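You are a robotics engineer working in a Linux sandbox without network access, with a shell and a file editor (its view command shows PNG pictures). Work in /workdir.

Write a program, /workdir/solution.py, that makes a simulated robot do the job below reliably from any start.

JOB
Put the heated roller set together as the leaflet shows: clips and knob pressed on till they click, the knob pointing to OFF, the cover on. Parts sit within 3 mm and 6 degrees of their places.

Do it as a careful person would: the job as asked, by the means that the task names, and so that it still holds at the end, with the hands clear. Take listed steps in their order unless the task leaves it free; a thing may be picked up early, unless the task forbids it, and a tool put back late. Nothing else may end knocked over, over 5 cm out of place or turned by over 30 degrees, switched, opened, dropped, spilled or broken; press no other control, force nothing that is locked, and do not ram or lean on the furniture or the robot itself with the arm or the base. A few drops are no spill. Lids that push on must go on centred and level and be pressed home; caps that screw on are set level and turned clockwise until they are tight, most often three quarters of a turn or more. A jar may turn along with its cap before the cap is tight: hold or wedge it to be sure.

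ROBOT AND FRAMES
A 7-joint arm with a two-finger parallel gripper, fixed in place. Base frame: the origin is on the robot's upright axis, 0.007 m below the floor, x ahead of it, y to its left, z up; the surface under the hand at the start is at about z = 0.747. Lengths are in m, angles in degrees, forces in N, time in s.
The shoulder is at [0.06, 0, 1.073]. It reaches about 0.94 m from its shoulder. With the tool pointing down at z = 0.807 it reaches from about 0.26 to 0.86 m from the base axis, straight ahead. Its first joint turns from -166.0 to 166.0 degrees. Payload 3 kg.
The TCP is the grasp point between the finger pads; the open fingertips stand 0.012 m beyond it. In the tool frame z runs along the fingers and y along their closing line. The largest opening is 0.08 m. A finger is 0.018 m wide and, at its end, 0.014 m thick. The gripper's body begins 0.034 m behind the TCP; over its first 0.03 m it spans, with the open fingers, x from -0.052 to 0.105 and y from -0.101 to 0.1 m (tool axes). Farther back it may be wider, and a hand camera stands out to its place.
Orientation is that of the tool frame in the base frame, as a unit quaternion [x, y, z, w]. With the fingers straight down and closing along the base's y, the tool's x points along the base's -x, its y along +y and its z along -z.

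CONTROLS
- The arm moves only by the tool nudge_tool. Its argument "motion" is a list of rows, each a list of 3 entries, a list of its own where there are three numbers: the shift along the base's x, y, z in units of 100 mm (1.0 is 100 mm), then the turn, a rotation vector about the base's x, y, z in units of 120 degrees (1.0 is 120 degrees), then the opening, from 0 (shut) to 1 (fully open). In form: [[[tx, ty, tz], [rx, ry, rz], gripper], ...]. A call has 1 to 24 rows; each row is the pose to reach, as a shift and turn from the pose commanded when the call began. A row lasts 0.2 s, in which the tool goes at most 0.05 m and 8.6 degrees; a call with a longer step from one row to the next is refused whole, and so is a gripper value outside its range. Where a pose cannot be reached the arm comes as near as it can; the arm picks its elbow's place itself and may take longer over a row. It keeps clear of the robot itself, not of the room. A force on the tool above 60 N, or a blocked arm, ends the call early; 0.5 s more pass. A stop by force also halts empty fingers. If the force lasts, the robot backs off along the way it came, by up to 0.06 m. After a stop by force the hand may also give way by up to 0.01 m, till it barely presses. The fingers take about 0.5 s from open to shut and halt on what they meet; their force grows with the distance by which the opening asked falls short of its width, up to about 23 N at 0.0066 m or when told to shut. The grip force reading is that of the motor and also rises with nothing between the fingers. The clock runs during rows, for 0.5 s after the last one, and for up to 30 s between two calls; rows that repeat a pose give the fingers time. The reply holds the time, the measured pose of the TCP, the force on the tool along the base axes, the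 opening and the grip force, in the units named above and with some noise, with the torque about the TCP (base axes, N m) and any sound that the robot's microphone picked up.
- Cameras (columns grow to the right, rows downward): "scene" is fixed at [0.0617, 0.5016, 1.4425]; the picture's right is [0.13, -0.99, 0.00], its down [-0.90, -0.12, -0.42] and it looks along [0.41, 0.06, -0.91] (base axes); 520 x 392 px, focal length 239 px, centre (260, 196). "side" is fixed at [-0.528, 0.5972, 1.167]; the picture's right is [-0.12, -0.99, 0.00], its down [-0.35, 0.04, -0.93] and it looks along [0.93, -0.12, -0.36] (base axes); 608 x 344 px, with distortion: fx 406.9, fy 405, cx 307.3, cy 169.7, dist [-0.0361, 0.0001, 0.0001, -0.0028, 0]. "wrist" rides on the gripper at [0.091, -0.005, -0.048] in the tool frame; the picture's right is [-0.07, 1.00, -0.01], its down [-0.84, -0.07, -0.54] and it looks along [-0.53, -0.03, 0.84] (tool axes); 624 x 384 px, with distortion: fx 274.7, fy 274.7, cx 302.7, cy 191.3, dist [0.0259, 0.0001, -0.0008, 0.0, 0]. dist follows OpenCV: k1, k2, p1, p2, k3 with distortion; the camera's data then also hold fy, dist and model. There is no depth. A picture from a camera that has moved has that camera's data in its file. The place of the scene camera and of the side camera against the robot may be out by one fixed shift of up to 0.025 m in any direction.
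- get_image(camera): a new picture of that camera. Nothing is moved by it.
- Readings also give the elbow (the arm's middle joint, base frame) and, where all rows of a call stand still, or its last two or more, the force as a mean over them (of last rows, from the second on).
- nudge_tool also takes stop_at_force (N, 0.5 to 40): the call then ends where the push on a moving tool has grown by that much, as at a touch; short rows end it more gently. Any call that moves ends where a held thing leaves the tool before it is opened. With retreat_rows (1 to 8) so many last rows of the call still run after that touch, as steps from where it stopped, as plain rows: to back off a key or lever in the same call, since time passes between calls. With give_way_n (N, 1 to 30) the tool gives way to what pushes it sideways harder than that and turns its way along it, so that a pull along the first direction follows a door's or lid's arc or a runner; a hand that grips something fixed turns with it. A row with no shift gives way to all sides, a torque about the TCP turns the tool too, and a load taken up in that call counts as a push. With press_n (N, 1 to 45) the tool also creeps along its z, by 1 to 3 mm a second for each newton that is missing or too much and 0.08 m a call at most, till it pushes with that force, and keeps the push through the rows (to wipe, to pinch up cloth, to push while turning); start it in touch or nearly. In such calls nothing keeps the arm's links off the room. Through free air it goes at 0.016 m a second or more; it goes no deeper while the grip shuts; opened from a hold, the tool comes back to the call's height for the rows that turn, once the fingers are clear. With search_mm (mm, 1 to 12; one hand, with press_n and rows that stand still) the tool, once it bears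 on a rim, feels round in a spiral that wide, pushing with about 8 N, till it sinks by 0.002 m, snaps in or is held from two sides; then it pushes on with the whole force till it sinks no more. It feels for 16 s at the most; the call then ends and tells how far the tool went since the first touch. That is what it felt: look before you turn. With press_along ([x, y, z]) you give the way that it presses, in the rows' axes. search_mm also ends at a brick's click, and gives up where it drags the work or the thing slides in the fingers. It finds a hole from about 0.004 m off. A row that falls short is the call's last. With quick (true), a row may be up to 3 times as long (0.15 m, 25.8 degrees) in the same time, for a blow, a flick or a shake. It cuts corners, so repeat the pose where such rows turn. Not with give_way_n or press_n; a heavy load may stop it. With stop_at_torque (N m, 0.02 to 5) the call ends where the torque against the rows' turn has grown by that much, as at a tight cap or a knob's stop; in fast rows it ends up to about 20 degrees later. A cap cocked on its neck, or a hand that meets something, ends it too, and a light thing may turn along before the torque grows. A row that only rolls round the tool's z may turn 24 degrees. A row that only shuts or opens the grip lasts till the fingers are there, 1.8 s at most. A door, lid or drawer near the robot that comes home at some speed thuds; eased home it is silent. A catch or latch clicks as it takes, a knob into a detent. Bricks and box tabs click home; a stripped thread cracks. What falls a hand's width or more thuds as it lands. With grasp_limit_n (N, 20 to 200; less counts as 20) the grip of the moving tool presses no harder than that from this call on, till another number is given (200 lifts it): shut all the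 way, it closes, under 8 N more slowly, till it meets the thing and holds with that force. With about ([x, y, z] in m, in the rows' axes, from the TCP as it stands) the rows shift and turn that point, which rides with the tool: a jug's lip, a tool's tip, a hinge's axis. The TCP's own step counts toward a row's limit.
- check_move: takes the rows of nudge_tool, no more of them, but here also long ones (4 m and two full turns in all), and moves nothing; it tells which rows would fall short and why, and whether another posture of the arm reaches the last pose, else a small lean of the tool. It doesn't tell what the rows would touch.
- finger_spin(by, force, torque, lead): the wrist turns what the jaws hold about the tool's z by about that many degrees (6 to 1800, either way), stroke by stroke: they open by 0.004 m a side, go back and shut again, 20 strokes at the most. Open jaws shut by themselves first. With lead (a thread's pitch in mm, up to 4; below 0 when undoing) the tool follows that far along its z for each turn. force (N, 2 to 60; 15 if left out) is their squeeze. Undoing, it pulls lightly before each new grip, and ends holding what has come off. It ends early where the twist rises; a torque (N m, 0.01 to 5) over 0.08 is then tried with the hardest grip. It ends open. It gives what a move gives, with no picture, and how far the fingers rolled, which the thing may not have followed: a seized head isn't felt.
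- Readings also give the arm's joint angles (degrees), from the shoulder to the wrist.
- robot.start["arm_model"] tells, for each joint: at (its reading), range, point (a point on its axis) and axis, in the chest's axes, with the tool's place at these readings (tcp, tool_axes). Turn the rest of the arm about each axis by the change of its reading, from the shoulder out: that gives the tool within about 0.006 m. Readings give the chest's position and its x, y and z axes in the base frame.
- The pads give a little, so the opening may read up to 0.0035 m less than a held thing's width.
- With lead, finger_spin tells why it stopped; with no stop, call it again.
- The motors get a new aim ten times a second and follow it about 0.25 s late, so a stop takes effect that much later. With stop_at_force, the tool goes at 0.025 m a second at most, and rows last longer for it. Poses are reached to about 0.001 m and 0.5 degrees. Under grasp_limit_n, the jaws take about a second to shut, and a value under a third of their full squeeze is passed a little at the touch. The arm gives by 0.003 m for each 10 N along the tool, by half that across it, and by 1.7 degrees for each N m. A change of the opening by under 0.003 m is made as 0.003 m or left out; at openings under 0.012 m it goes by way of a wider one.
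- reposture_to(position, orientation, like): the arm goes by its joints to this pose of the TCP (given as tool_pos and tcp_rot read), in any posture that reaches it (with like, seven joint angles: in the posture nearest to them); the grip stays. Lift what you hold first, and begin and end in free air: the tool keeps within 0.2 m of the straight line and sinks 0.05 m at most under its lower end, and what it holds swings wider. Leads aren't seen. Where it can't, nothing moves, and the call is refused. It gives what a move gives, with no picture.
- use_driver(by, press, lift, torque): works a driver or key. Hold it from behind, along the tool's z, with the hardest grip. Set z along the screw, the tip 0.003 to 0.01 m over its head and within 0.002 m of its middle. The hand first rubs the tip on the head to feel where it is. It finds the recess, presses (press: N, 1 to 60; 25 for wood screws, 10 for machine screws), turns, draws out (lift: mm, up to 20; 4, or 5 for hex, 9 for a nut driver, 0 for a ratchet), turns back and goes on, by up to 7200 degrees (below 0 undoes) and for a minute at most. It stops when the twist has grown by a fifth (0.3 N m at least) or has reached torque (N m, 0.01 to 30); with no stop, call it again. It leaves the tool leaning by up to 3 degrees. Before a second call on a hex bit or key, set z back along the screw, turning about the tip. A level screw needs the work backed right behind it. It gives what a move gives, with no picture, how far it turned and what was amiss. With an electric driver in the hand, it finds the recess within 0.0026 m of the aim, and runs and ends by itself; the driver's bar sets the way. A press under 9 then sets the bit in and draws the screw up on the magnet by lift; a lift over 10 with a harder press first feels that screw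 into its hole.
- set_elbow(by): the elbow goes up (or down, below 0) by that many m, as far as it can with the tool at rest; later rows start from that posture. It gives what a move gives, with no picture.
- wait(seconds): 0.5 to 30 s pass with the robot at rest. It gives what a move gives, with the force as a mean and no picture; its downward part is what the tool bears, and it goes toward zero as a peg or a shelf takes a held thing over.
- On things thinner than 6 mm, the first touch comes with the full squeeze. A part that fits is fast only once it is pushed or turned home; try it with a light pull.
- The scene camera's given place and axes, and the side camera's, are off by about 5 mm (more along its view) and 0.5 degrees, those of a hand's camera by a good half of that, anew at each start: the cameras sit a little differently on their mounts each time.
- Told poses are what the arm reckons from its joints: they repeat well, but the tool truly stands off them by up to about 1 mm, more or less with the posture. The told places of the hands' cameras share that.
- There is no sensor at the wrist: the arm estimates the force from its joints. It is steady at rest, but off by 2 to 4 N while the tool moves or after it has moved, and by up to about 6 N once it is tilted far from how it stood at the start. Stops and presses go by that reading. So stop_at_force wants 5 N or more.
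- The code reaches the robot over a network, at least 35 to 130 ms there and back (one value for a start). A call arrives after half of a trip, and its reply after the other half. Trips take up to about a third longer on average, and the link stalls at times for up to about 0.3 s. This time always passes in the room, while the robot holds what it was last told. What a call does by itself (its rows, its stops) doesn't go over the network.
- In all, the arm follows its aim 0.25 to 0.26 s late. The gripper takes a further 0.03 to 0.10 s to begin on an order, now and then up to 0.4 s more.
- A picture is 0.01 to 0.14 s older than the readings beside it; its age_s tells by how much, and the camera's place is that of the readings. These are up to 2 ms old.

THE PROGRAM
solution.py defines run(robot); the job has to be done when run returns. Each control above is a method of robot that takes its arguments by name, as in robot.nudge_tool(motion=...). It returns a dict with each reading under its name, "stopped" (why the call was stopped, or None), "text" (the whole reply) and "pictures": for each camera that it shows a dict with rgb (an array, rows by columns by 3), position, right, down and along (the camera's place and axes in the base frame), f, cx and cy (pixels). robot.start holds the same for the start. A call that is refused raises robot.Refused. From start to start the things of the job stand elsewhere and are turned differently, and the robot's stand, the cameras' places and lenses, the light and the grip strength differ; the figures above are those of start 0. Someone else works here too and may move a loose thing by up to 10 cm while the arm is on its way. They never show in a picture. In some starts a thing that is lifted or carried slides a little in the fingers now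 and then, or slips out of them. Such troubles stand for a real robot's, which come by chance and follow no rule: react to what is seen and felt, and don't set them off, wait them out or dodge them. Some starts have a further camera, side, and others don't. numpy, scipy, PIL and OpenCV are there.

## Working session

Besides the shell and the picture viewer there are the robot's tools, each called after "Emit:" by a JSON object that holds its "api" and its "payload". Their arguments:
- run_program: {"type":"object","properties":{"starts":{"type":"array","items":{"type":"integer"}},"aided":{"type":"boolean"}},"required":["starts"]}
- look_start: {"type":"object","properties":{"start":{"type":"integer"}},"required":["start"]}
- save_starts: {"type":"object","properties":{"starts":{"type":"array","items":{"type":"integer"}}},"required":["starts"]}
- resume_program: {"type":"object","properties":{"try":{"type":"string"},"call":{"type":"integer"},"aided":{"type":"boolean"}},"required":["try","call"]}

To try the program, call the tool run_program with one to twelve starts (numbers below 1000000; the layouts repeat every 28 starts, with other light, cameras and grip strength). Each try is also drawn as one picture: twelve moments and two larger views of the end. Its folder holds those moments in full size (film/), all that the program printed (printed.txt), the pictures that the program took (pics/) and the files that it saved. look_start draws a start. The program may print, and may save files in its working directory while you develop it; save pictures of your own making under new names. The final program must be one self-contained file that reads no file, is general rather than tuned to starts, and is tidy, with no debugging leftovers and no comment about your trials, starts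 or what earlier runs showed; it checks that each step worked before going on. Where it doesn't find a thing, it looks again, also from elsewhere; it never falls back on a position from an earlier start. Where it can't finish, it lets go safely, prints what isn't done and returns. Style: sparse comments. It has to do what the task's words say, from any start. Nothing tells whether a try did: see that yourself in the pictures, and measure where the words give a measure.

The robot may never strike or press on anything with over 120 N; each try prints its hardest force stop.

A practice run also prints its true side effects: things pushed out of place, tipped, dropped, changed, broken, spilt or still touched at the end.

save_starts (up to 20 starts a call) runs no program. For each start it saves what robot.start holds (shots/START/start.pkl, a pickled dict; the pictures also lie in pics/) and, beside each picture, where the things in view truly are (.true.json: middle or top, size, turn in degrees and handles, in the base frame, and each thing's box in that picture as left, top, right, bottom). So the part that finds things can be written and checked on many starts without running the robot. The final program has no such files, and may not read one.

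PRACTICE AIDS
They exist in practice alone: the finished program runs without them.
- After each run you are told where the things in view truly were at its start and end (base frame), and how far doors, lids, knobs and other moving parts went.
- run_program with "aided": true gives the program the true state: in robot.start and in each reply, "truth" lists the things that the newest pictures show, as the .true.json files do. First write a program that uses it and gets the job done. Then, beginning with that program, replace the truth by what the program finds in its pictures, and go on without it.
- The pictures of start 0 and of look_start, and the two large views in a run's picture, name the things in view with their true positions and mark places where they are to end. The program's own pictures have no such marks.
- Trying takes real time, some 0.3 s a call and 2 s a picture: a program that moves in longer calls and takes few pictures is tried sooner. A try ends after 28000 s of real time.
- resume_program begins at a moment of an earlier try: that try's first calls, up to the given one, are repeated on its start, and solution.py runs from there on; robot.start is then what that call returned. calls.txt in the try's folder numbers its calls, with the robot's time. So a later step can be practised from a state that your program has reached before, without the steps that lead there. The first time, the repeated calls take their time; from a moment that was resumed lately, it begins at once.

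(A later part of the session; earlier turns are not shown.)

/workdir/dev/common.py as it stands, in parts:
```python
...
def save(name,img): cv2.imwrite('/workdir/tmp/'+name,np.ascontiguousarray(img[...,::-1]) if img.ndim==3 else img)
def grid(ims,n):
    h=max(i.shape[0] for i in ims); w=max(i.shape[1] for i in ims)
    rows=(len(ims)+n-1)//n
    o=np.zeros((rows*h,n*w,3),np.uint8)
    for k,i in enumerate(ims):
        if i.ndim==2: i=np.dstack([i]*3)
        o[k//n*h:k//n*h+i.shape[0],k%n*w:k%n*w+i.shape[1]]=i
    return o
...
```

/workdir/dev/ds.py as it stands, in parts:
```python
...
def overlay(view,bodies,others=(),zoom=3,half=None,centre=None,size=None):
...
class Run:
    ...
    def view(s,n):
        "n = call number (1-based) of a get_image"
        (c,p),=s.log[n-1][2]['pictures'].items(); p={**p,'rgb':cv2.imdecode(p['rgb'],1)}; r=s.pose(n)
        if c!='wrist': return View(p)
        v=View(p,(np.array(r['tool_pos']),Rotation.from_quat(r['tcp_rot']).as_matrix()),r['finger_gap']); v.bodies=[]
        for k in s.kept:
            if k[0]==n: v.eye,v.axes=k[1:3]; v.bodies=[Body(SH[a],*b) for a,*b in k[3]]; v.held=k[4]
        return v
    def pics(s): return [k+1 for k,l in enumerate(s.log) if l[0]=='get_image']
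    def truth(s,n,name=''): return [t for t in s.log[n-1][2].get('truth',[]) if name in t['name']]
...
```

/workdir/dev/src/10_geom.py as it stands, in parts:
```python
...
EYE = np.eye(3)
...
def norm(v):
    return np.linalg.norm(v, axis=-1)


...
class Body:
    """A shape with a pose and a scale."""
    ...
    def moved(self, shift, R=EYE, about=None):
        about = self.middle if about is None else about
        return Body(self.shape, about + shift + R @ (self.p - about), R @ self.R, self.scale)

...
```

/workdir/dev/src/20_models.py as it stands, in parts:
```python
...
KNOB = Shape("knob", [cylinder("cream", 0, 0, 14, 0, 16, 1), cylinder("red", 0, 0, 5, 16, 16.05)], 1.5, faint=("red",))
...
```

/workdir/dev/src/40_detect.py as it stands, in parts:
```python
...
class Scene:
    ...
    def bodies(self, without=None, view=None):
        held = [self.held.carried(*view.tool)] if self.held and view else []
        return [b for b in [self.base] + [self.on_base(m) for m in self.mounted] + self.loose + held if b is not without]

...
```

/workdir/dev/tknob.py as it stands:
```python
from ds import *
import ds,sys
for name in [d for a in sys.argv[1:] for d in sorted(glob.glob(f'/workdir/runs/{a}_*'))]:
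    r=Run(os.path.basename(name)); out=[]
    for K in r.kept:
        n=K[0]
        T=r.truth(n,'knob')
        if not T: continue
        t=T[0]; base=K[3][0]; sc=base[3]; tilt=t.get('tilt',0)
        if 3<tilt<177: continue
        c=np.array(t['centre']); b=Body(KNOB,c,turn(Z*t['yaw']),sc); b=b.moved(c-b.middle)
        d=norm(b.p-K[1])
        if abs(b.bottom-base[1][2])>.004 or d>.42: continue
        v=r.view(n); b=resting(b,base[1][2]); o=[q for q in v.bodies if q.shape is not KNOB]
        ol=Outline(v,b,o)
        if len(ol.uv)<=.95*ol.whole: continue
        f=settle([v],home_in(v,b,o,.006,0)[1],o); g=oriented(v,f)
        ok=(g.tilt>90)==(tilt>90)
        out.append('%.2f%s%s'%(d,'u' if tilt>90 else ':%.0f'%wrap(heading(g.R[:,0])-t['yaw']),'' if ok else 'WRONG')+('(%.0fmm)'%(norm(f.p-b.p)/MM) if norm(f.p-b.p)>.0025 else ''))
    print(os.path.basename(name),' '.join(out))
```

Emit:
{"api": "run_program", "payload": {"starts": [0,1,4,5,6,7,9,10,11,14,15,16], "aided": true}}

```text
start 0: the program ran to its end; ended at 746 s after 470 calls; force stops 0; side effects: none; picture: runs/014_start0/film.png
truly, at the start (base frame, m): plum roller base middle [0.366, 0.461, 0.786], turned 44.0 degrees; pink set roller middle [0.123, 0.466, 0.777], turned -63.0 degrees; blue set roller middle [0.32, 0.669, 0.777], turned 110.0 degrees; pink set roller middle [0.08, 0.799, 0.777], turned -110.0 degrees; pink set roller middle [-0.029, 0.602, 0.777], turned -28.0 degrees; yellow set roller middle [0.328, 0.78, 0.777], turned 163.0 degrees; blue set roller middle [0.272, 0.713, 0.777], turned -19.0 degrees; yellow set roller middle [0.287, 0.319, 0.777], turned -119.0 degrees; blue set roller middle [0.005, 0.705, 0.777], turned 57.0 degrees;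 yellow set roller middle [0.128, 0.556, 0.777], turned -111.0 degrees; clear roller cover middle [0.673, 0.299, 0.796], turned -6.0 degrees; teal claw clip middle [0.448, 0.191, 0.757], turned -116.0 degrees; teal claw clip middle [0.472, 0.26, 0.757], turned -139.0 degrees; teal claw clip middle [0.623, 0.158, 0.757], turned -144.0 degrees; teal claw clip middle [0.579, 0.092, 0.757], turned 163.0 degrees; cream heat knob middle [0.606, 0.494, 0.755], turned -18.0 degrees
truly, at the end (base frame, m): plum roller base middle [0.366, 0.461, 0.786], turned 44.0 degrees; pink set roller middle [0.39, 0.558, 0.814], turned -92.0 degrees; blue set roller middle [0.401, 0.492, 0.814], turned 123.0 degrees; pink set roller middle [0.349, 0.519, 0.814], turned -142.0 degrees; pink set roller middle [0.268, 0.439, 0.814], turned -59.0 degrees; yellow set roller middle [0.301, 0.396, 0.814], turned 163.0 degrees; blue set roller middle [0.309, 0.479, 0.814], turned -19.0 degrees; yellow set roller middle [0.434, 0.524, 0.814], turned -105.0 degrees; blue set roller middle [0.334, 0.427, 0.814], turned 71.0 degrees; yellow set roller middle [0.368, 0.459, 0.814], turned -142.0 degrees; clear roller cover middle [0.349, 0.48, 0.826], turned 44.0 degrees; teal claw clip middle [0.407, 0.408, 0.793], turned 43.0 degrees; teal claw clip middle [0.438, 0.438, 0.793], turned 45.0 degrees; teal claw clip middle [0.376, 0.378, 0.793], turned -136.0 degrees; teal claw clip middle [0.345, 0.348, 0.793], turned -135.0 degrees; cream heat knob middle [0.479, 0.48, 0.786], turned 43.0 degrees
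The roller set is put together.

start 1: the program ran to its end; ended at 697 s after 433 calls; force stops 0; side effects: none; picture: runs/014_start1/film.png
truly, at the start (base frame, m): plum roller base middle [0.428, 0.421, 0.776], turned -33.0 degrees; pink set roller middle [0.412, 0.759, 0.768], turned 25.0 degrees; blue set roller middle [0.174, 0.425, 0.768], turned -64.0 degrees; pink set roller middle [0.469, 0.571, 0.768], turned -16.0 degrees; pink set roller middle [0.222, 0.727, 0.768], turned 117.0 degrees; yellow set roller middle [0.175, 0.574, 0.768], turned 102.0 degrees; blue set roller middle [0.564, 0.486, 0.768], turned -16.0 degrees; yellow set roller middle [0.314, 0.314, 0.768], turned 152.0 degrees; blue set roller middle [0.219, 0.476, 0.768], turned -164.0 degrees; yellow set roller middle [0.389, 0.636, 0.768], turned 178.0 degrees; clear roller cover middle [0.736, 0.002, 0.786], turned -85.0 degrees; teal claw clip middle [0.438, 0.226, 0.748], turned -148.0 degrees; teal claw clip middle [0.556, 0.063, 0.748], turned -129.0 degrees; teal claw clip middle [0.468, 0.119, 0.748], turned -100.0 degrees; teal claw clip middle [0.602, 0.301, 0.748], turned -152.0 degrees; cream heat knob middle [0.267, 0.302, 0.746], turned -120.0 degrees
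truly, at the end (base frame, m): plum roller base middle [0.428, 0.422, 0.776], turned -33.0 degrees; pink set roller middle [0.479, 0.449, 0.803], turned 81.0 degrees; blue set roller middle [0.39, 0.445, 0.803], turned -68.0 degrees; pink set roller middle [0.526, 0.419, 0.803], turned -35.0 degrees; pink set roller middle [0.387, 0.509, 0.803], turned 99.0 degrees; yellow set roller middle [0.352, 0.469, 0.803], turned 8.0 degrees; blue set roller middle [0.433, 0.479, 0.803], turned -109.0 degrees; yellow set roller middle [0.502, 0.371, 0.803], turned 178.0 degrees; blue set roller middle [0.465, 0.396, 0.803], turned 161.0 degrees; yellow set roller middle [0.427, 0.42, 0.803], turned 115.0 degrees; clear roller cover middle [0.442, 0.443, 0.814], turned -33.0 degrees; teal claw clip middle [0.422, 0.349, 0.783], turned 147.0 degrees; teal claw clip middle [0.316, 0.417, 0.783], turned 148.0 degrees; teal claw clip middle [0.351, 0.395, 0.783], turned 147.0 degrees; teal claw clip middle [0.387, 0.372, 0.783], turned 148.0 degrees; cream heat knob middle [0.47, 0.32, 0.776], turned -33.0 degrees
The roller set is put together.

start 4: the program ran to its end; ended at 1044 s after 686 calls; force stops 0; side effects: none; picture: runs/014_start4/film.png
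truly, at the start (base frame, m): plum roller base middle [0.614, 0.439, 0.776], turned -32.0 degrees; pink set roller middle [0.418, 0.385, 0.768], turned 173.0 degrees; blue set roller middle [0.482, 0.575, 0.768], turned 87.0 degrees; pink set roller middle [0.459, 0.228, 0.768], turned -81.0 degrees; pink set roller middle [0.476, 0.323, 0.768], turned 5.0 degrees; yellow set roller middle [0.363, 0.432, 0.768], turned 121.0 degrees; blue set roller middle [0.391, 0.789, 0.768], turned 133.0 degrees; yellow set roller middle [0.209, 0.514, 0.768], turned -91.0 degrees; blue set roller middle [0.461, 0.624, 0.768], turned 116.0 degrees; yellow set roller middle [0.366, 0.529, 0.768], turned 126.0 degrees; clear roller cover middle [0.804, 0.203, 0.787], turned -91.0 degrees; teal claw clip middle [0.853, 0.038, 0.748], turned -28.0 degrees; teal claw clip middle [0.37, 0.357, 0.748], turned 158.0 degrees; teal claw clip middle [0.579, 0.109, 0.748], turned -88.0 degrees; teal claw clip middle [0.706, 0.003, 0.748], turned -113.0 degrees; cream heat knob middle [0.527, 0.172, 0.746], turned 144.0 degrees
truly, at the end (base frame, m): plum roller base middle [0.614, 0.439, 0.776], turned -32.0 degrees; pink set roller middle [0.666, 0.468, 0.804], turned -159.0 degrees; blue set roller middle [0.619, 0.498, 0.804], turned 100.0 degrees; pink set roller middle [0.571, 0.528, 0.804], turned -54.0 degrees; pink set roller middle [0.714, 0.437, 0.804], turned 3.0 degrees; yellow set roller middle [0.691, 0.388, 0.804], turned 148.0 degrees; blue set roller middle [0.574, 0.462, 0.804], turned 115.0 degrees; yellow set roller middle [0.535, 0.486, 0.804], turned -168.0 degrees; blue set roller middle [0.652, 0.412, 0.804], turned 99.0 degrees; yellow set roller middle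 [0.613, 0.438, 0.804], turned 49.0 degrees; clear roller cover middle [0.804, 0.203, 0.787], turned -91.0 degrees; teal claw clip middle [0.5, 0.433, 0.784], turned 148.0 degrees; teal claw clip middle [0.609, 0.364, 0.784], turned -32.0 degrees; teal claw clip middle [0.572, 0.387, 0.784], turned -33.0 degrees; teal claw clip middle [0.536, 0.41, 0.784], turned 148.0 degrees; cream heat knob middle [0.189, 0.58, 0.746], turned 155.0 degrees
Stopped because the knob could not be put on: the part would not go on. Not put on: 1 x knob, 1 x cover.

start 5: the program ran to its end; ended at 1311 s after 771 calls; force stops 0; side effects: none; picture: runs/014_start5/film.png
truly, at the start (base frame, m): plum roller base middle [0.588, 0.111, 0.775], turned -89.0 degrees; pink set roller middle [0.608, 0.543, 0.767], turned 76.0 degrees; blue set roller middle [0.439, 0.301, 0.767], turned 89.0 degrees; pink set roller middle [0.432, 0.438, 0.767], turned 141.0 degrees; pink set roller middle [0.391, 0.332, 0.767], turned -47.0 degrees; yellow set roller middle [0.669, 0.307, 0.767], turned 86.0 degrees; blue set roller middle [0.425, 0.548, 0.767], turned 51.0 degrees; yellow set roller middle [0.584, 0.396, 0.767], turned -45.0 degrees; blue set roller middle [0.399, 0.157, 0.767], turned 177.0 degrees; yellow set roller middle [0.61, 0.34, 0.767], turned -64.0 degrees; clear roller cover middle [0.672, -0.099, 0.786], turned 9.0 degrees; teal claw clip middle [0.356, 0.196, 0.746], turned 92.0 degrees; teal claw clip middle [0.48, -0.076, 0.746], turned -92.0 degrees; teal claw clip middle [0.635, -0.342, 0.746], turned 132.0 degrees; teal claw clip middle [0.564, -0.334, 0.746], turned 38.0 degrees; cream heat knob middle [0.428, -0.108, 0.744], turned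 -2.0 degrees
truly, at the end (base frame, m): plum roller base middle [0.588, 0.111, 0.775], turned -89.0 degrees; pink set roller middle [0.643, 0.025, 0.804], turned 61.0 degrees; blue set roller middle [0.586, 0.157, 0.804], turned 60.0 degrees; pink set roller middle [0.642, 0.082, 0.804], turned 97.0 degrees; pink set roller middle [0.641, 0.198, 0.804], turned -106.0 degrees; yellow set roller middle [0.586, 0.204, 0.804], turned -168.0 degrees; blue set roller middle [0.587, 0.064, 0.804], turned -24.0 degrees; yellow set roller middle [0.588, 0.017, 0.804], turned -119.0 degrees; blue set roller middle [0.641, 0.14, 0.804], turned 179.0 degrees; yellow set roller middle [0.587, 0.111, 0.804], turned -4.0 degrees; clear roller cover middle [0.672, -0.099, 0.786], turned 9.0 degrees; teal claw clip middle [0.52, 0.162, 0.783], turned -89.0 degrees; teal claw clip middle [0.52, 0.205, 0.783], turned 91.0 degrees; teal claw clip middle [0.521, 0.074, 0.783], turned 91.0 degrees; teal claw clip middle [0.521, 0.118, 0.783], turned 91.0 degrees; cream heat knob middle [0.43, 0.37, 0.744], turned 13.0 degrees
Stopped because the knob could not be put on: the part would not go on. Not put on: 1 x knob, 1 x cover.

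start 6: the program ran to its end; ended at 648 s after 412 calls; force stops 0; side effects: none; picture: runs/014_start6/film.png
truly, at the start (base frame, m): plum roller base middle [0.544, 0.378, 0.785], turned 150.0 degrees; pink set roller middle [0.127, 0.695, 0.777], turned -29.0 degrees; blue set roller middle [0.113, 0.623, 0.777], turned 27.0 degrees; pink set roller middle [0.251, 0.492, 0.777], turned -9.0 degrees; pink set roller middle [0.184, 0.552, 0.777], turned 3.0 degrees; yellow set roller middle [0.304, 0.575, 0.777], turned 27.0 degrees; blue set roller middle [0.239, 0.626, 0.777], turned 77.0 degrees; yellow set roller middle [0.367, 0.269, 0.777], turned 119.0 degrees; blue set roller middle [0.256, 0.691, 0.777], turned -48.0 degrees; yellow set roller middle [0.3, 0.823, 0.777], turned -94.0 degrees; clear roller cover middle [0.722, 0.105, 0.795], turned 116.0 degrees; teal claw clip middle [0.469, 0.068, 0.758], turned -31.0 degrees; teal claw clip middle [0.482, 0.214, 0.758], turned -77.0 degrees; teal claw clip middle [0.614, -0.065, 0.758], turned 90.0 degrees; teal claw clip middle [0.419, 0.192, 0.758], turned 107.0 degrees; cream heat knob middle [0.346, 0.332, 0.756], turned 67.0 degrees
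truly, at the end (base frame, m): plum roller base middle [0.544, 0.379, 0.785], turned 150.0 degrees; pink set roller middle [0.448, 0.376, 0.812], turned -29.0 degrees; blue set roller middle [0.542, 0.322, 0.812], turned -63.0 degrees; pink set roller middle [0.589, 0.293, 0.812], turned -55.0 degrees; pink set roller middle [0.495, 0.348, 0.812], turned -27.0 degrees; yellow set roller middle [0.545, 0.381, 0.812], turned -63.0 degrees; blue set roller middle [0.583, 0.358, 0.812], turned 45.0 degrees; yellow set roller middle [0.621, 0.336, 0.812], turned 73.0 degrees; blue set roller middle [0.507, 0.403, 0.812], turned -76.0 degrees; yellow set roller middle [0.469, 0.424, 0.812], turned 130.0 degrees; clear roller cover middle [0.531, 0.358, 0.823], turned 150.0 degrees; teal claw clip middle [0.583, 0.43, 0.792], turned -30.0 degrees; teal claw clip middle [0.654, 0.388, 0.792], turned -30.0 degrees; teal claw clip middle [0.547, 0.451, 0.792], turned -30.0 degrees; teal claw clip middle [0.619, 0.409, 0.792], turned 149.0 degrees; cream heat knob middle [0.498, 0.478, 0.786], turned 150.0 degrees
The roller set is put together.

start 7: the program ran to its end; ended at 687 s after 450 calls; force stops 0; side effects: none; picture: runs/014_start7/film.png
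truly, at the start (base frame, m): plum roller base middle [0.57, 0.46, 0.789], turned -58.0 degrees; pink set roller middle [0.341, 0.409, 0.78], turned 51.0 degrees; blue set roller middle [0.438, 0.691, 0.78], turned 123.0 degrees; pink set roller middle [0.262, 0.473, 0.78], turned 52.0 degrees; pink set roller middle [0.403, 0.638, 0.78], turned 123.0 degrees; yellow set roller middle [0.477, 0.638, 0.78], turned -31.0 degrees; blue set roller middle [0.337, 0.32, 0.78], turned 33.0 degrees; yellow set roller middle [0.185, 0.514, 0.78], turned -87.0 degrees; blue set roller middle [0.26, 0.65, 0.78], turned 113.0 degrees; yellow set roller middle [0.393, 0.725, 0.78], turned -163.0 degrees; clear roller cover middle [0.804, 0.244, 0.799], turned 159.0 degrees; teal claw clip middle [0.383, 0.347, 0.76], turned -117.0 degrees; teal claw clip middle [0.401, 0.268, 0.76], turned -42.0 degrees; teal claw clip middle [0.598, 0.123, 0.76], turned -106.0 degrees; teal claw clip middle [0.675, 0.053, 0.76], turned -8.0 degrees; cream heat knob middle [0.505, 0.123, 0.757], turned -114.0 degrees
truly, at the end (base frame, m): plum roller base middle [0.57, 0.46, 0.789], turned -58.0 degrees; pink set roller middle [0.57, 0.562, 0.817], turned 37.0 degrees; blue set roller middle [0.6, 0.513, 0.817], turned -179.0 degrees; pink set roller middle [0.661, 0.414, 0.817], turned 39.0 degrees; pink set roller middle [0.63, 0.463, 0.817], turned 94.0 degrees; yellow set roller middle [0.519, 0.538, 0.817], turned -119.0 degrees; blue set roller middle [0.544, 0.498, 0.817], turned 19.0 degrees; yellow set roller middle [0.617, 0.379, 0.817], turned -100.0 degrees; blue set roller middle [0.592, 0.418, 0.817], turned 70.0 degrees; yellow set roller middle [0.568, 0.459, 0.817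], turned 78.0 degrees; clear roller cover middle [0.592, 0.473, 0.829], turned 122.0 degrees; teal claw clip middle [0.462, 0.506, 0.796], turned -58.0 degrees; teal claw clip middle [0.485, 0.468, 0.796], turned 122.0 degrees; teal claw clip middle [0.508, 0.431, 0.796], turned 122.0 degrees; teal claw clip middle [0.531, 0.394, 0.796], turned 122.0 degrees; cream heat knob middle [0.564, 0.344, 0.789], turned -59.0 degrees
The roller set is put together.

start 9: the program ran to its end; ended at 756 s after 497 calls; force stops 0; side effects: none; picture: runs/014_start9/film.png
truly, at the start (base frame, m): plum roller base middle [0.293, 0.546, 0.778], turned -13.0 degrees; pink set roller middle [0.036, 0.52, 0.77], turned 167.0 degrees; blue set roller middle [0.042, 0.672, 0.77], turned 38.0 degrees; pink set roller middle [0.119, 0.716, 0.77], turned 130.0 degrees; pink set roller middle [0.105, 0.629, 0.77], turned 86.0 degrees; yellow set roller middle [0.18, 0.379, 0.77], turned 149.0 degrees; blue set roller middle [0.374, 0.306, 0.77], turned 9.0 degrees; yellow set roller middle [-0.035, 0.597, 0.77], turned 154.0 degrees; blue set roller middle [-0.136, 0.512, 0.77], turned 148.0 degrees; yellow set roller middle [0.206, 0.34, 0.77], turned 147.0 degrees; clear roller cover middle [0.678, 0.54, 0.788], turned 33.0 degrees; teal claw clip middle [0.503, 0.616, 0.751], turned 64.0 degrees; teal claw clip middle [0.557, 0.348, 0.751], turned 82.0 degrees; teal claw clip middle [0.445, 0.291, 0.751], turned -42.0 degrees; teal claw clip middle [0.252, 0.413, 0.751], turned -114.0 degrees; cream heat knob middle [0.492, 0.436, 0.749], turned 56.0 degrees
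truly, at the end (base frame, m): plum roller base middle [0.293, 0.546, 0.778], turned -13.0 degrees; pink set roller middle [0.225, 0.612, 0.805], turned 138.0 degrees; blue set roller middle [0.277, 0.6, 0.805], turned 55.0 degrees; pink set roller middle [0.33, 0.589, 0.805], turned 147.0 degrees; pink set roller middle [0.382, 0.577, 0.805], turned 59.0 degrees; yellow set roller middle [0.378, 0.525, 0.805], turned -179.0 degrees; blue set roller middle [0.335, 0.535, 0.805], turned 27.0 degrees; yellow set roller middle [0.207, 0.563, 0.805], turned 67.0 degrees; blue set roller middle [0.25, 0.554, 0.805], turned 121.0 degrees; yellow set roller middle [0.292, 0.543, 0.805], turned 75.0 degrees; clear roller cover middle [0.298, 0.57, 0.816], turned 167.0 degrees; teal claw clip middle [0.232, 0.495, 0.785], turned 167.0 degrees; teal claw clip middle [0.192, 0.503, 0.785], turned 168.0 degrees; teal claw clip middle [0.272, 0.486, 0.785], turned 167.0 degrees; teal claw clip middle [0.312, 0.477, 0.785], turned -13.0 degrees; cream heat knob middle [0.367, 0.466, 0.779], turned -13.0 degrees
The roller set is put together.

start 10: the program ran to its end; ended at 883 s after 641 calls; force stops 0; side effects: none; picture: runs/014_start10/film.png
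truly, at the start (base frame, m): plum roller base middle [0.438, 0.475, 0.779], turned 150.0 degrees; pink set roller middle [0.121, 0.405, 0.771], turned 101.0 degrees; blue set roller middle [0.053, 0.692, 0.771], turned -47.0 degrees; pink set roller middle [0.106, 0.546, 0.771], turned 110.0 degrees; pink set roller middle [0.353, 0.36, 0.771], turned 72.0 degrees; yellow set roller middle [0.116, 0.465, 0.771], turned 130.0 degrees; blue set roller middle [0.215, 0.539, 0.771], turned 56.0 degrees; yellow set roller middle [0.224, 0.448, 0.771], turned 5.0 degrees; blue set roller middle [0.109, 0.688, 0.771], turned 171.0 degrees; yellow set roller middle [0.253, 0.283, 0.771], turned -154.0 degrees; clear roller cover middle [0.761, 0.355, 0.789], turned -44.0 degrees; teal claw clip middle [0.363, 0.274, 0.752], turned -9.0 degrees; teal claw clip middle [0.573, 0.081, 0.752], turned -40.0 degrees; teal claw clip middle [0.572, 0.219, 0.752], turned -94.0 degrees; teal claw clip middle [0.426, 0.186, 0.752], turned -98.0 degrees; cream heat knob middle [0.712, 0.175, 0.749], turned -149.0 degrees
truly, at the end (base frame, m): plum roller base middle [0.439, 0.475, 0.779], turned 150.0 degrees; pink set roller middle [0.389, 0.445, 0.806], turned 55.0 degrees; blue set roller middle [0.437, 0.417, 0.806], turned 79.0 degrees; pink set roller middle [0.342, 0.472, 0.806], turned 109.0 degrees; pink set roller middle [0.483, 0.389, 0.806], turned 57.0 degrees; yellow set roller middle [0.363, 0.521, 0.806], turned 130.0 degrees; blue set roller middle [0.478, 0.454, 0.806], turned 56.0 degrees; yellow set roller middle [0.517, 0.431, 0.806], turned -57.0 degrees; blue set roller middle [0.402, 0.498, 0.806], turned 95.0 degrees; yellow set roller middle [0.44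, 0.477, 0.806], turned 131.0 degrees; clear roller cover middle [0.426, 0.454, 0.817], turned -30.0 degrees; teal claw clip middle [0.549, 0.484, 0.786], turned -31.0 degrees; teal claw clip middle [0.442, 0.547, 0.786], turned -31.0 degrees; teal claw clip middle [0.513, 0.505, 0.786], turned -31.0 degrees; teal claw clip middle [0.478, 0.526, 0.786], turned -30.0 degrees; cream heat knob middle [0.392, 0.574, 0.78], turned 150.0 degrees
The roller set is put together.

start 11: the program ran to its end; ended at 687 s after 445 calls; force stops 0; side effects: none; picture: runs/014_start11/film.png
truly, at the start (base frame, m): plum roller base middle [0.543, 0.375, 0.77], turned -34.0 degrees; pink set roller middle [0.061, 0.526, 0.762], turned 176.0 degrees; blue set roller middle [0.484, 0.728, 0.762], turned 10.0 degrees; pink set roller middle [0.374, 0.54, 0.762], turned 22.0 degrees; pink set roller middle [0.292, 0.37, 0.762], turned 6.0 degrees; yellow set roller middle [0.464, 0.248, 0.762], turned 33.0 degrees; blue set roller middle [0.35, 0.642, 0.762], turned -59.0 degrees; yellow set roller middle [0.385, 0.445, 0.762], turned 50.0 degrees; blue set roller middle [0.305, 0.514, 0.762], turned 87.0 degrees; yellow set roller middle [0.529, 0.564, 0.762], turned -49.0 degrees; clear roller cover middle [0.767, 0.123, 0.781], turned 127.0 degrees; teal claw clip middle [0.427, 0.216, 0.741], turned 97.0 degrees; teal claw clip middle [0.667, -0.043, 0.741], turned 31.0 degrees; teal claw clip middle [0.329, 0.299, 0.741], turned 65.0 degrees; teal claw clip middle [0.623, 0.051, 0.741], turned 171.0 degrees; cream heat knob middle [0.56, 0.086, 0.739], turned 110.0 degrees
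truly, at the end (base frame, m): plum roller base middle [0.543, 0.375, 0.77], turned -34.0 degrees; pink set roller middle [0.501, 0.467, 0.799], turned 143.0 degrees; blue set roller middle [0.503, 0.399, 0.799], turned 6.0 degrees; pink set roller middle [0.598, 0.403, 0.799], turned 48.0 degrees; pink set roller middle [0.645, 0.371, 0.799], turned -13.0 degrees; yellow set roller middle [0.62, 0.32, 0.799], turned 89.0 degrees; blue set roller middle [0.581, 0.347, 0.799], turned -93.0 degrees; yellow set roller middle [0.543, 0.373, 0.799], turned -29.0 degrees; blue set roller middle [0.549, 0.436, 0.799], turned 98.0 degrees; yellow set roller middle [0.465, 0.425, 0.799], turned -67.0 degrees; clear roller cover middle [0.558, 0.397, 0.811], turned 146.0 degrees; teal claw clip middle [0.535, 0.298, 0.778], turned -34.0 degrees; teal claw clip middle [0.426, 0.372, 0.778], turned 146.0 degrees; teal claw clip middle [0.499, 0.323, 0.778], turned -33.0 degrees; teal claw clip middle [0.462, 0.347, 0.778], turned 146.0 degrees; cream heat knob middle [0.586, 0.267, 0.771], turned -34.0 degrees
The roller set is put together.

start 14: the program ran to its end; ended at 798 s after 504 calls; force stops 0; side effects: none; picture: runs/014_start14/film.png
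truly, at the start (base frame, m): plum roller base middle [0.511, 0.485, 0.776], turned 173.0 degrees; pink set roller middle [0.224, 0.676, 0.768], turned -127.0 degrees; blue set roller middle [0.191, 0.44, 0.768], turned -88.0 degrees; pink set roller middle [0.11, 0.839, 0.768], turned -143.0 degrees; pink set roller middle [0.059, 0.73, 0.768], turned -94.0 degrees; yellow set roller middle [0.123, 0.586, 0.768], turned 28.0 degrees; blue set roller middle [0.306, 0.787, 0.768], turned -160.0 degrees; yellow set roller middle [0.266, 0.353, 0.768], turned 137.0 degrees; blue set roller middle [0.357, 0.623, 0.768], turned 172.0 degrees; yellow set roller middle [0.344, 0.52, 0.768], turned -86.0 degrees; clear roller cover middle [0.782, 0.278, 0.786], turned 142.0 degrees; teal claw clip middle [0.45, 0.297, 0.748], turned -135.0 degrees; teal claw clip middle [0.407, 0.239, 0.748], turned 83.0 degrees; teal claw clip middle [0.333, 0.332, 0.748], turned -127.0 degrees; teal claw clip middle [0.748, 0.124, 0.748], turned 23.0 degrees; cream heat knob middle [0.557, 0.152, 0.746], turned -26.0 degrees
truly, at the end (base frame, m): plum roller base middle [0.511, 0.486, 0.776], turned 173.0 degrees; pink set roller middle [0.588, 0.425, 0.803], turned -164.0 degrees; blue set roller middle [0.532, 0.432, 0.803], turned -140.0 degrees; pink set roller middle [0.424, 0.444, 0.803], turned 165.0 degrees; pink set roller middle [0.478, 0.438, 0.803], turned -130.0 degrees; yellow set roller middle [0.424, 0.497, 0.803], turned 52.0 degrees; blue set roller middle [0.467, 0.493, 0.803], turned 80.0 degrees; yellow set roller middle [0.512, 0.488, 0.803], turned 85.0 degrees; blue set roller middle [0.556, 0.482, 0.803], turned 165.0 degrees; yellow set roller middle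 [0.6, 0.477, 0.803], turned -123.0 degrees; clear roller cover middle [0.508, 0.461, 0.814], turned 173.0 degrees; teal claw clip middle [0.609, 0.539, 0.783], turned -7.0 degrees; teal claw clip middle [0.526, 0.549, 0.783], turned -7.0 degrees; teal claw clip middle [0.568, 0.544, 0.783], turned -6.0 degrees; teal claw clip middle [0.485, 0.554, 0.783], turned 173.0 degrees; cream heat knob middle [0.428, 0.558, 0.776], turned 173.0 degrees
The roller set is put together.

start 15: the program ran to its end; ended at 657 s after 452 calls; force stops 0; side effects: none; picture: runs/014_start15/film.png
truly, at the start (base frame, m): plum roller base middle [0.471, 0.444, 0.774], turned -47.0 degrees; pink set roller middle [0.112, 0.722, 0.766], turned -2.0 degrees; blue set roller middle [0.259, 0.526, 0.766], turned -49.0 degrees; pink set roller middle [0.242, 0.359, 0.766], turned -23.0 degrees; pink set roller middle [0.448, 0.664, 0.766], turned 148.0 degrees; yellow set roller middle [0.329, 0.318, 0.766], turned -118.0 degrees; blue set roller middle [-0.002, 0.605, 0.766], turned -90.0 degrees; yellow set roller middle [0.137, 0.58, 0.766], turned 34.0 degrees; blue set roller middle [0.205, 0.458, 0.766], turned 48.0 degrees; yellow set roller middle [0.099, 0.636, 0.766], turned 116.0 degrees; clear roller cover middle [0.871, 0.311, 0.785], turned 132.0 degrees; teal claw clip middle [0.651, 0.13, 0.745], turned 102.0 degrees; teal claw clip middle [0.696, -0.002, 0.745], turned -138.0 degrees; teal claw clip middle [0.683, 0.433, 0.745], turned -41.0 degrees; teal claw clip middle [0.461, 0.198, 0.745], turned 38.0 degrees; cream heat knob middle [0.564, 0.21, 0.743], turned -34.0 degrees
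truly, at the end (base frame, m): plum roller base middle [0.472, 0.444, 0.774], turned -47.0 degrees; pink set roller middle [0.532, 0.46, 0.802], turned -19.0 degrees; blue set roller middle [0.492, 0.502, 0.802], turned -51.0 degrees; pink set roller middle [0.571, 0.418, 0.802], turned -54.0 degrees; pink set roller middle [0.452, 0.544, 0.802], turned 147.0 degrees; yellow set roller middle [0.407, 0.511, 0.802], turned 165.0 degrees; blue set roller middle [0.503, 0.408, 0.802], turned -167.0 degrees; yellow set roller middle [0.535, 0.374, 0.802], turned 17.0 degrees; blue set roller middle [0.439, 0.476, 0.802], turned 31.0 degrees; yellow set roller middle [0.471, 0.442, 0.802], turned -5.0 degrees; clear roller cover middle [0.492, 0.461, 0.814], turned 133.0 degrees; teal claw clip middle [0.418, 0.403, 0.782], turned 133.0 degrees; teal claw clip middle [0.448, 0.371, 0.782], turned 133.0 degrees; teal claw clip middle [0.388, 0.435, 0.782], turned 133.0 degrees; teal claw clip middle [0.358, 0.467, 0.782], turned 133.0 degrees; cream heat knob middle [0.49, 0.329, 0.775], turned -46.0 degrees
The roller set is put together.

start 16: the program ran to its end; ended at 713 s after 450 calls; force stops 0; side effects: none; picture: runs/014_start16/film.png
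truly, at the start (base frame, m): plum roller base middle [0.591, 0.358, 0.778], turned -49.0 degrees; pink set roller middle [0.416, 0.273, 0.77], turned 174.0 degrees; blue set roller middle [0.418, 0.363, 0.77], turned 96.0 degrees; pink set roller middle [0.357, 0.547, 0.77], turned -49.0 degrees; pink set roller middle [0.452, 0.629, 0.77], turned -22.0 degrees; yellow set roller middle [0.345, 0.444, 0.77], turned -3.0 degrees; blue set roller middle [0.293, 0.594, 0.77], turned -66.0 degrees; yellow set roller middle [0.371, 0.624, 0.77], turned 15.0 degrees; blue set roller middle [0.604, 0.562, 0.77], turned 117.0 degrees; yellow set roller middle [0.467, 0.578, 0.77], turned -52.0 degrees; clear roller cover middle [0.821, 0.041, 0.788], turned -57.0 degrees; teal claw clip middle [0.725, 0.43, 0.751], turned -142.0 degrees; teal claw clip middle [0.8, 0.217, 0.751], turned 150.0 degrees; teal claw clip middle [0.682, 0.059, 0.751], turned -126.0 degrees; teal claw clip middle [0.603, -0.023, 0.751], turned -51.0 degrees; cream heat knob middle [0.694, -0.077, 0.749], turned 6.0 degrees
truly, at the end (base frame, m): plum roller base middle [0.558, 0.334, 0.778], turned -52.0 degrees; pink set roller middle [0.648, 0.302, 0.804], turned 152.0 degrees; blue set roller middle [0.584, 0.299, 0.804], turned 74.0 degrees; pink set roller middle [0.549, 0.429, 0.804], turned -73.0 degrees; pink set roller middle [0.615, 0.344, 0.804], turned -14.0 degrees; yellow set roller middle [0.557, 0.333, 0.804], turned -94.0 degrees; blue set roller middle [0.531, 0.368, 0.804], turned -89.0 degrees; yellow set roller middle [0.504, 0.403, 0.804], turned -82.0 degrees; blue set roller middle [0.582, 0.387, 0.804], turned 156.0 degrees; yellow set roller middle [0.611,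 0.265, 0.804], turned -44.0 degrees; clear roller cover middle [0.578, 0.35, 0.816], turned -52.0 degrees; teal claw clip middle [0.454, 0.366, 0.785], turned 128.0 degrees; teal claw clip middle [0.529, 0.269, 0.785], turned 128.0 degrees; teal claw clip middle [0.504, 0.302, 0.785], turned 128.0 degrees; teal claw clip middle [0.479, 0.334, 0.785], turned 127.0 degrees; cream heat knob middle [0.565, 0.226, 0.778], turned -53.0 degrees
The roller set is put together.
```

```bash
cd /workdir/dev; for s in 4 5; do echo == $s; sed -n '/plan knob/,$p' ../runs/014_start$s/notes.txt | head -42 | cut -c1-180; done
```

```text
== 4
407 plan knob B(0.5269 0.1715 0.7454 t0 y144) P(r0.50 az20 z0.756 tw-101 p0) 16 0 5 P(r0.69 az29 z0.788 tw74 p-0) None
413 gripped -1.2 [-0.3 0.2 1.0] [2.5 -0.4 -0.5]
415 HEARD thud
415 halt stopped in row 11: the held thing left the tool; the commanded pose is now the measured on [-47.1 -65.0 0.1] [2.2 -0.7 0.3]
416 SETBACK knob a part slipped out of the fingers
418 found knob 2.21 B(0.5401 0.1647 0.7454 t0 y38)
419 plan knob B(0.5401 0.1647 0.7454 t0 y38) P(r0.51 az19 z0.756 tw154 p0) 16 0 5 P(r0.69 az29 z0.788 tw74 p0) None
425 gripped -1.5 [0.2 -0.3 0.7] [1.5 0.8 1.9]
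425 SETBACK knob the part would not go on
429 held [-0.8 -0.1 -0.8] 0.3 [-0.5 -0.1 -1.0] 0.8 [0.06, 0.97, 0.97] 1.1
433 plan knob B(0.5791 0.1898 0.7454 t0 y-51) P(r0.55 az20 z0.756 tw63 p0) 16 0 4 P(r0.69 az29 z0.788 tw74 p0) None
439 gripped -1.5 [-0.3 -0.7 1.0] [0.9 -0.8 1.1]
439 SETBACK knob the part would not go on
443 held [0.5 -0.0 -0.3] -0.3 [0.1 -0.0 0.1] -1.2 [1.0, 1.0, 1.0] 0
447 plan knob B(0.5799 0.1906 0.7454 t180 y-55) P(r0.55 az20 z0.752 tw15 p0) 16 0 3 P(r0.52 az29 z0.752 tw30 p0) 0
450 base lost 0.006 269 0.755 0.575
453 gripped -0.6 [0.3 -0.0 0.4] [2.7 1.0 0.7]
457 held [-0.5 -0.2 -0.3] 0 [-2.6 -0.2 1.6] -4.3 [0.35, 0.97, 1.0] 0.5
461 plan knob B(0.5198 0.2499 0.7454 t180 y-32) P(r0.52 az29 z0.752 tw15 p0) 16 0 3 P(r0.52 az29 z0.752 tw30 p0) 0
467 gripped -1.2 [-0.5 0.2 -0.0] [1.5 -0.2 1.1]
471 held [-0.6 -0.2 -0.4] 0.2 [-3.6 -0.2 2.1] -5.8 [0.13, 1.0, 1.0] 0.7
475 plan knob B(0.5196 0.2506 0.7454 t180 y-17) P(r0.52 az29 z0.752 tw15 p0) 16 0 3 P(r0.51 az38 z0.752 tw0 p0) 0
478 base lost 0.006 255 0.686 0.424
478 base lost 0.015 255 0.686 0.424
478 base lost 0.05 256 0.68 0.43
478 base lost 0.11 256 0.66 0.392
481 gripped -0.6 [0.2 0.2 0.5] [2.3 0.3 0.7]
485 held [-0.9 0.1 -0.7] 0.1 [-5.8 -0.0 3.7] -11.4 [0.12, 1.0, 0.68] 1.1
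489 plan knob B(0.4597 0.3104 0.7454 t180 y-22) P(r0.51 az38 z0.752 tw15 p0) 16 0 3 P(r0.55 az63 z0.752 tw0 p0) 0
495 gripped -1.2 [-0.0 0.6 0.1] [1.0 -1.0 1.0]
499 held [-0.9 -0.2 -0.6] 1 [-5.6 -0.1 3.3] -8.1 [0.0, 0.93, 0.84] 0.9
503 plan knob B(0.3097 0.4896 0.7454 t180 y-12) P(r0.55 az63 z0.752 tw15 p0) 16 0 3 P(r0.55 az63 z0.752 tw0 p0) 0
509 gripped -0.6 [-0.8 0.0 -0.2] [1.2 0.2 1.8]
513 held [-1.0 -0.1 -0.6] 0.7 [-5.2 -0.1 3.0] -7.8 [0.0, 0.97, 0.88] 1
517 plan knob B(0.3107 0.4898 0.7454 t180 y-27) P(r0.55 az63 z0.752 tw15 p0) 16 0 3 P(r0.58 az71 z0.752 tw0 p0) 0
523 gripped -1.2 [0.3 -0.2 0.1] [1.2 -0.8 1.5]
527 held [-1.2 -0.0 -0.4] 1.1 [-5.7 -0.1 3.4] -7.7 [0.0, 1.0, 0.94] 0.9
531 plan knob B(0.2502 0.5502 0.7454 t180 y-34) P(r0.58 az71 z0.752 tw15 p0) 16 0 3 P(r0.58 az71 z0.752 tw30 p0) 0
537 gripped -0.6 [0.1 -0.2 -0.1] [3.1 0.8 2.5]
541 held [-1.2 -0.1 -0.5] 0.7 [3.3 -0.0 7.9] 18.9 [0.0, 1.0, 0.15] 1
545 plan knob B(0.2499 0.5496 0.7454 t180 y-19) P(r0.58 az71 z0.752 tw15 p0) 16 0 3 P(r0.60 az66 z0.752 tw0 p0) 0
551 gripped -1.2 [0.3 -0.7 -0.5] [0.0 0.8 0.6]
== 5
495 plan knob B(0.4278 -0.1076 0.7434 t0 y0) P(r0.38 az-16 z0.754 tw151 p0) 16 0 5 P(r0.46 az2 z0.787 tw44 p0) None
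500 gripped -1.3 [-0.3 -0.6 0.8] [-1.5 -1.4 -0.3]
502 HEARD thud
502 halt stopped in row 7: the held thing left the tool; the commanded pose is now the measured one [-44.7 -61.5 -0.4] [-0.2 0.4 -1.4]
503 SETBACK knob a part slipped out of the fingers
512 found knob 2.01 B(0.4674 -0.0593 0.7434 t0 y-63)
513 plan knob B(0.4674 -0.0593 0.7434 t0 y-63) P(r0.41 az-8 z0.754 tw35 p8) 16 0 5 P(r0.46 az2 z0.787 tw-1 p8) None
518 gripped -1.2 [-0.6 -0.4 -0.1] [-1.0 -0.2 0.0]
518 SETBACK knob the part would not go on
522 held [-1.2 -0.1 -0.5] 0.7 [8.7 0.0 6.9] -18.8 [0.05, 1.0, 0.09] 1.1
526 plan knob B(0.5512 -0.3205 0.7434 t180 y-93) P(r0.59 az-33 z0.749 tw15 p0) 16 0 3 P(r0.59 az-33 z0.749 tw30 p0) 0
532 gripped -1.2 [-0.4 0.4 -0.1] [-1.4 -0.3 -0.7]
536 held [-1.1 -0.0 -0.5] 0.8 [3.1 0.0 10.4] -9 [0.0, 1.0, 0.13] 1
540 plan knob B(0.5512 -0.3203 0.7434 t180 y-78) P(r0.59 az-33 z0.749 tw15 p0) 16 0 3 P(r0.62 az-38 z0.749 tw0 p0) 0
543 lost knob 0.86 0.47 B(0.5512 -0.3203 0.7434 t180 y-78)
543 SETBACK knob the part is not where it was
550 found knob 1.8 B(0.5503 -0.3205 0.7434 t180 y-0)
551 plan knob B(0.5503 -0.3205 0.7434 t180 y-0) P(r0.59 az-33 z0.749 tw18 p0) 16 0 3 P(r0.62 az-38 z0.749 tw-60 p0) 0
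556 gripped -0.8 [0.3 -0.4 0.7] [-1.1 -1.4 -0.2]
560 held [-0.6 0.0 -0.6] 0.7 [-0.9 0.0 -0.3] 0.1 [0.03, 0.92, 0.92] 0.8
564 plan knob B(0.5501 -0.3802 0.7434 t180 y-83) P(r0.62 az-38 z0.749 tw15 p0) 16 0 3 P(r0.62 az-38 z0.749 tw0 p0) 0
570 gripped -1.3 [0.4 0.7 0.3] [-1.2 -1.1 -0.2]
574 held [-0.8 0.3 -0.3] 0.5 [-14.0 -0.0 -10.9] 17.2 [0.23, 1.0, 0.19] 0.8
578 plan knob B(0.6097 -0.3194 0.7434 t180 y-89) P(r0.64 az-30 z0.749 tw16 p0) 16 0 3 P(r0.64 az-30 z0.749 tw30 p0) 0
584 gripped -0.8 [-1.0 0.1 0.3] [-0.3 -0.1 -0.9]
588 held [-0.8 -0.2 -0.2] 0.5 [-2.5 0.0 8.8] 13.4 [0.31, 1.0, 0.11] 0.6
592 plan knob B(0.6109 -0.3194 0.7434 t180 y-75) P(r0.64 az-30 z0.749 tw15 p0) 16 0 3 P(r0.53 az-29 z0.749 tw30 p0) 0
598 gripped -1.2 [0.0 -0.3 0.8] [-0.1 -0.6 -0.5]
602 held [-1.1 -0.3 -0.3] 0.8 [5.6 0.0 9.2] -8.6 [0.17, 1.0, 0.08] 0.8
606 plan knob B(0.5190 -0.2588 0.7434 t180 y-59) P(r0.53 az-29 z0.749 tw30 p0) 16 0 3 P(r0.62 az-38 z0.749 tw0 p0) 0
612 gripped -1.2 [-0.1 0.6 0.1] [-2.4 -0.5 -0.8]
616 held [-0.5 0.1 -0.3] 0.8 [9.2 -0.0 5.1] -18.7 [0.29, 1.0, 0.06] 0.6
620 plan knob B(0.5489 -0.3798 0.7434 t0 y-77) P(r0.62 az-38 z0.754 tw96 p0) 16 0 4 P(r0.46 az2 z0.787 tw44 p-0) None
627 gripped -1.5 [0.2 0.2 -0.5] [-0.8 -1.2 -0.6]
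627 SETBACK knob the part would not go on
631 held [-0.5 -0.2 -0.2] 0.8 [-9.5 -0.0 -7.4] 5.5 [0.62, 1.0, 0.46] 0.6
635 plan knob B(0.5501 -0.3203 0.7434 t0 y-94) P(r0.59 az-33 z0.754 tw74 p0) 16 0 4 P(r0.46 az2 z0.787 tw44 p0) None
641 gripped -1.2 [-0.2 -0.3 0.1] [-1.3 0.3 -1.3]
643 HEARD thud
643 halt stopped in row 6: the held thing left the tool; the commanded pose is now the measured one [15.4 -215.1 0.4] [-0.5 -0.3 0.3]
644 SETBACK knob a part slipped out of the fingers
651 found knob 2.06 B(0.5963 -0.2432 0.7434 t0 y-140)
```

```bash
cd /workdir/dev; cat > ev.sh <<'EOF'
#!/bin/bash
for d in /workdir/runs/$1_*; do echo "$(basename $d): $(grep -E 'SETBACK|SLID|thud|lost|felt|REFUSED|out of reach|real' $d/notes.txt | sed -E 's/ B\(.*//; s/ P\(.*//; s/felt.*/felt/; s/SETBACK //; s/the part is not where it was/moved/; s/a part slipped out of the fingers/DROP/; s/the part would not go on/NOGO/; s/base lost ([0-9.]+).*/base\1/' | head -${2:-30} | tr '\n' ';')"; done
EOF
chmod +x ev.sh; ./ev.sh 014
```

```text
014_start0: 191 clip DROP;374 SLID;413 knob the part could not be gripped;417 lost knob 0.08 0;417 knob moved;466 base0.006;466 base0.015;466 base0.05;466 base0.11;470 real 1242 cpu 130;
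014_start1: 422 SLID;433 real 1277 cpu 109;
014_start10: 121 HEARD thud;122 blue roller DROP;155 blue roller moved;226 base0.006;226 base0.015;226 base0.05;226 base0.11;341 out of reach;342 out of reach;343 out of reach;358 out of reach;359 out of reach;360 out of reach;364 base0.006;375 out of reach;376 out of reach;377 out of reach;381 base0.006;391 clip DROP;395 out of reach;396 out of reach;397 out of reach;411 out of reach;412 out of reach;413 out of reach;428 out of reach;429 out of reach;430 out of reach;434 base0.006;434 base0.015;
014_start11: 199 base0.006;199 base0.015;199 base0.05;199 base0.11;248 SLID;255 clip moved;387 knob NOGO;436 SLID;445 real 1161 cpu 104;
014_start14: 124 HEARD thud;125 blue roller DROP;144 blue roller moved;161 blue roller moved;169 blue roller DROP;188 base0.006;188 base0.015;188 base0.05;188 base0.11;188 blue roller moved;268 base0.006;268 base0.015;268 base0.05;268 base0.11;321 base0.006;321 base0.015;321 base0.05;321 base0.11;372 base0.006;372 base0.015;372 base0.05;372 base0.11;396 base0.006;396 base0.015;396 base0.05;396 base0.11;411 clip moved;492 SLID;500 base0.006;500 base0.015;
014_start15: 352 clip moved;392 base0.006;427 SLID;434 cover moved;452 real 1124 cpu 98;
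014_start16: 247 base0.006;247 base0.015;247 base0.05;247 base0.11;262 SLID;269 clip moved;307 SLID;338 base0.006;450 real 1284 cpu 133;
014_start4: 31 lost pink roller 0.11 0.2;31 pink roller moved;34 lost pink roller 0.4 0.09;34 pink roller moved;212 SLID;225 SLID;249 base0.006;249 base0.015;249 base0.05;249 base0.11;312 SLID;319 clip moved;328 SLID;365 clip moved;375 SLID;415 HEARD thud;416 knob DROP;425 knob NOGO;439 knob NOGO;450 base0.006;478 base0.006;478 base0.015;478 base0.05;478 base0.11;686 real 1722 cpu 218;
014_start5: 173 yellow roller DROP;192 yellow roller moved;219 SLID;264 clip the part could not be gripped;268 lost clip 0.06 0;268 clip moved;278 clip the part could not be gripped;283 lost clip 1.26 0.55;283 clip moved;292 clip DROP;320 HEARD thud;321 clip DROP;374 base0.006;374 base0.015;374 base0.05;374 base0.11;385 base0.006;385 base0.015;385 base0.05;385 base0.11;392 clip moved;399 HEARD thud;400 clip DROP;427 base0.006;427 base0.015;427 base0.05;427 base0.11;458 base0.006;458 base0.015;458 base0.05;
014_start6: 193 SLID;200 clip moved;239 SLID;275 base0.006;275 base0.015;275 base0.05;275 base0.11;282 SLID;326 SLID;408 base0.006;408 base0.015;408 base0.05;408 base0.11;412 real 1162 cpu 103;
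014_start7: 87 HEARD thud;88 blue roller DROP;216 SLID;223 lost clip 1.05 0.46;223 clip moved;265 SLID;265 base0.006;265 base0.015;265 base0.05;265 base0.11;309 SLID;309 base0.006;309 base0.015;309 base0.05;309 base0.11;319 clip moved;354 base0.006;354 base0.015;354 base0.05;354 base0.11;416 felt;450 real 1210 cpu 115;
014_start9: 200 clip the part could not be gripped;201 out of reach;202 out of reach;203 out of reach;204 out of reach;205 out of reach;206 out of reach;221 out of reach;222 out of reach;223 out of reach;224 out of reach;225 out of reach;226 out of reach;258 clip moved;303 clip moved;395 clip the part could not be gripped;399 lost clip 0.07 0;399 clip moved;403 base0.006;403 base0.015;403 base0.05;403 base0.11;493 base0.006;493 base0.015;493 base0.05;493 base0.11;497 real 1243 cpu 123;
```

```bash
cd /workdir/dev; cat > t.py <<'EOF'
from ds import *
ims=[]
for s,ns in ((4,(409,418,421,435,449,463)),(5,(497,512,515,528,623,651))):
    r=Run(f'014_start{s}')
    for a in ns:
        n=min(r.pics(),key=lambda k:abs(k-a)); v=r.view(n); T=r.truth(n,'knob')
        if not T: continue
        t=T[0]; b=Body(KNOB,t['centre'],EYE,v.bodies[0].scale); b=b.moved(t['centre']-b.middle)
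        d=norm(b.p-v.eye); print(s,n,t.get('tilt'),round(d,2))
        im=overlay(v,[],half=.025*v.focal[0]/d,centre=b.middle,size=240); cv2.putText(im,f'{s}/{n} {t.get("tilt",0):.0f}',(5,20),0,.6,(255,255,0),2); ims.append(im)
save('a.png',grid(ims,6))
EOF
python t.py; python tknob.py 014 | cut -c1-600
```

```text
4 410 0 0.2
4 418 180 0.27
4 422 180 0.2
4 436 180 0.2
4 450 180 0.2
5 497 0 0.21
5 512 180 0.29
5 515 180 0.2
5 529 180 0.21
5 624 180 0.21
5 651 180 0.29
014_start0 0.32:-2 0.29:-0 0.28:-0 0.26:-1 0.25:-0 0.36:-5 0.34:-4 0.33:-3 0.41:-16 0.41:-16 0.40:-7 0.31:-7 0.35:-8 0.35:-6 0.39:-12 0.39:-10 0.19:1 0.24:2 0.19:0
014_start1 0.20:1 0.34:-0 0.33:-0 0.31:2 0.27:3 0.41:2 0.29:2 0.25:2 0.27:1 0.27:2 0.39:2 0.27:1 0.22:2 0.25:2 0.25:1 0.37:1 0.26:1 0.20:1 0.24:1 0.24:1 0.21:1
014_start10 0.41:5 0.41:4 0.29:7 0.23:-0 0.41:36 0.34:2 0.33:1 0.34:1 0.33:2 0.30:-1 0.28:2 0.30:1 0.28:2 0.30:-4 0.21:0
014_start11 0.25:-1 0.38:-7 0.34:-5 0.31:-2(3mm) 0.37:-6 0.34:-10(4mm) 0.31:-35 0.21:0 0.20:0
014_start14 0.31:-0WRONG 0.41:-0WRONG 0.29:1 0.21:0
014_start15 0.38:3 0.37:5 0.24:-2 0.20:-1
014_start16 0.41:-2 0.31:-163 0.34:15 0.23:1 0.21:1
014_start4 0.22:-1 0.32:3 0.30:3 0.30:4 0.33:2 0.32:5 0.32:5 0.34:6 0.21:0 0.20:1 0.27uWRONG 0.20uWRONG 0.20u 0.20u 0.20u 0.20u 0.20u 0.20u 0.20u 0.20u 0.20u 0.20u 0.20u 0.20u 0.20u 0.20u 0.20uTraceback (most recent call last):
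  File "/workdir/dev/tknob.py", line 14, in <module>
    v=r.view(n); b=resting(b,base[1][2]); o=[q for q in v.bodies if q.shape is not KNOB]
  File "/workdir/dev/ds.py", line 55, in view
    (c,p),=s.log[n-1][2]['pictures'].items(); p={**p,'rgb':cv2.imdecode(p['rgb'],1)}; r=s.pose(n)
    ^^^^^^
ValueError: not enough values to unpack (expected 1, got 0)
```

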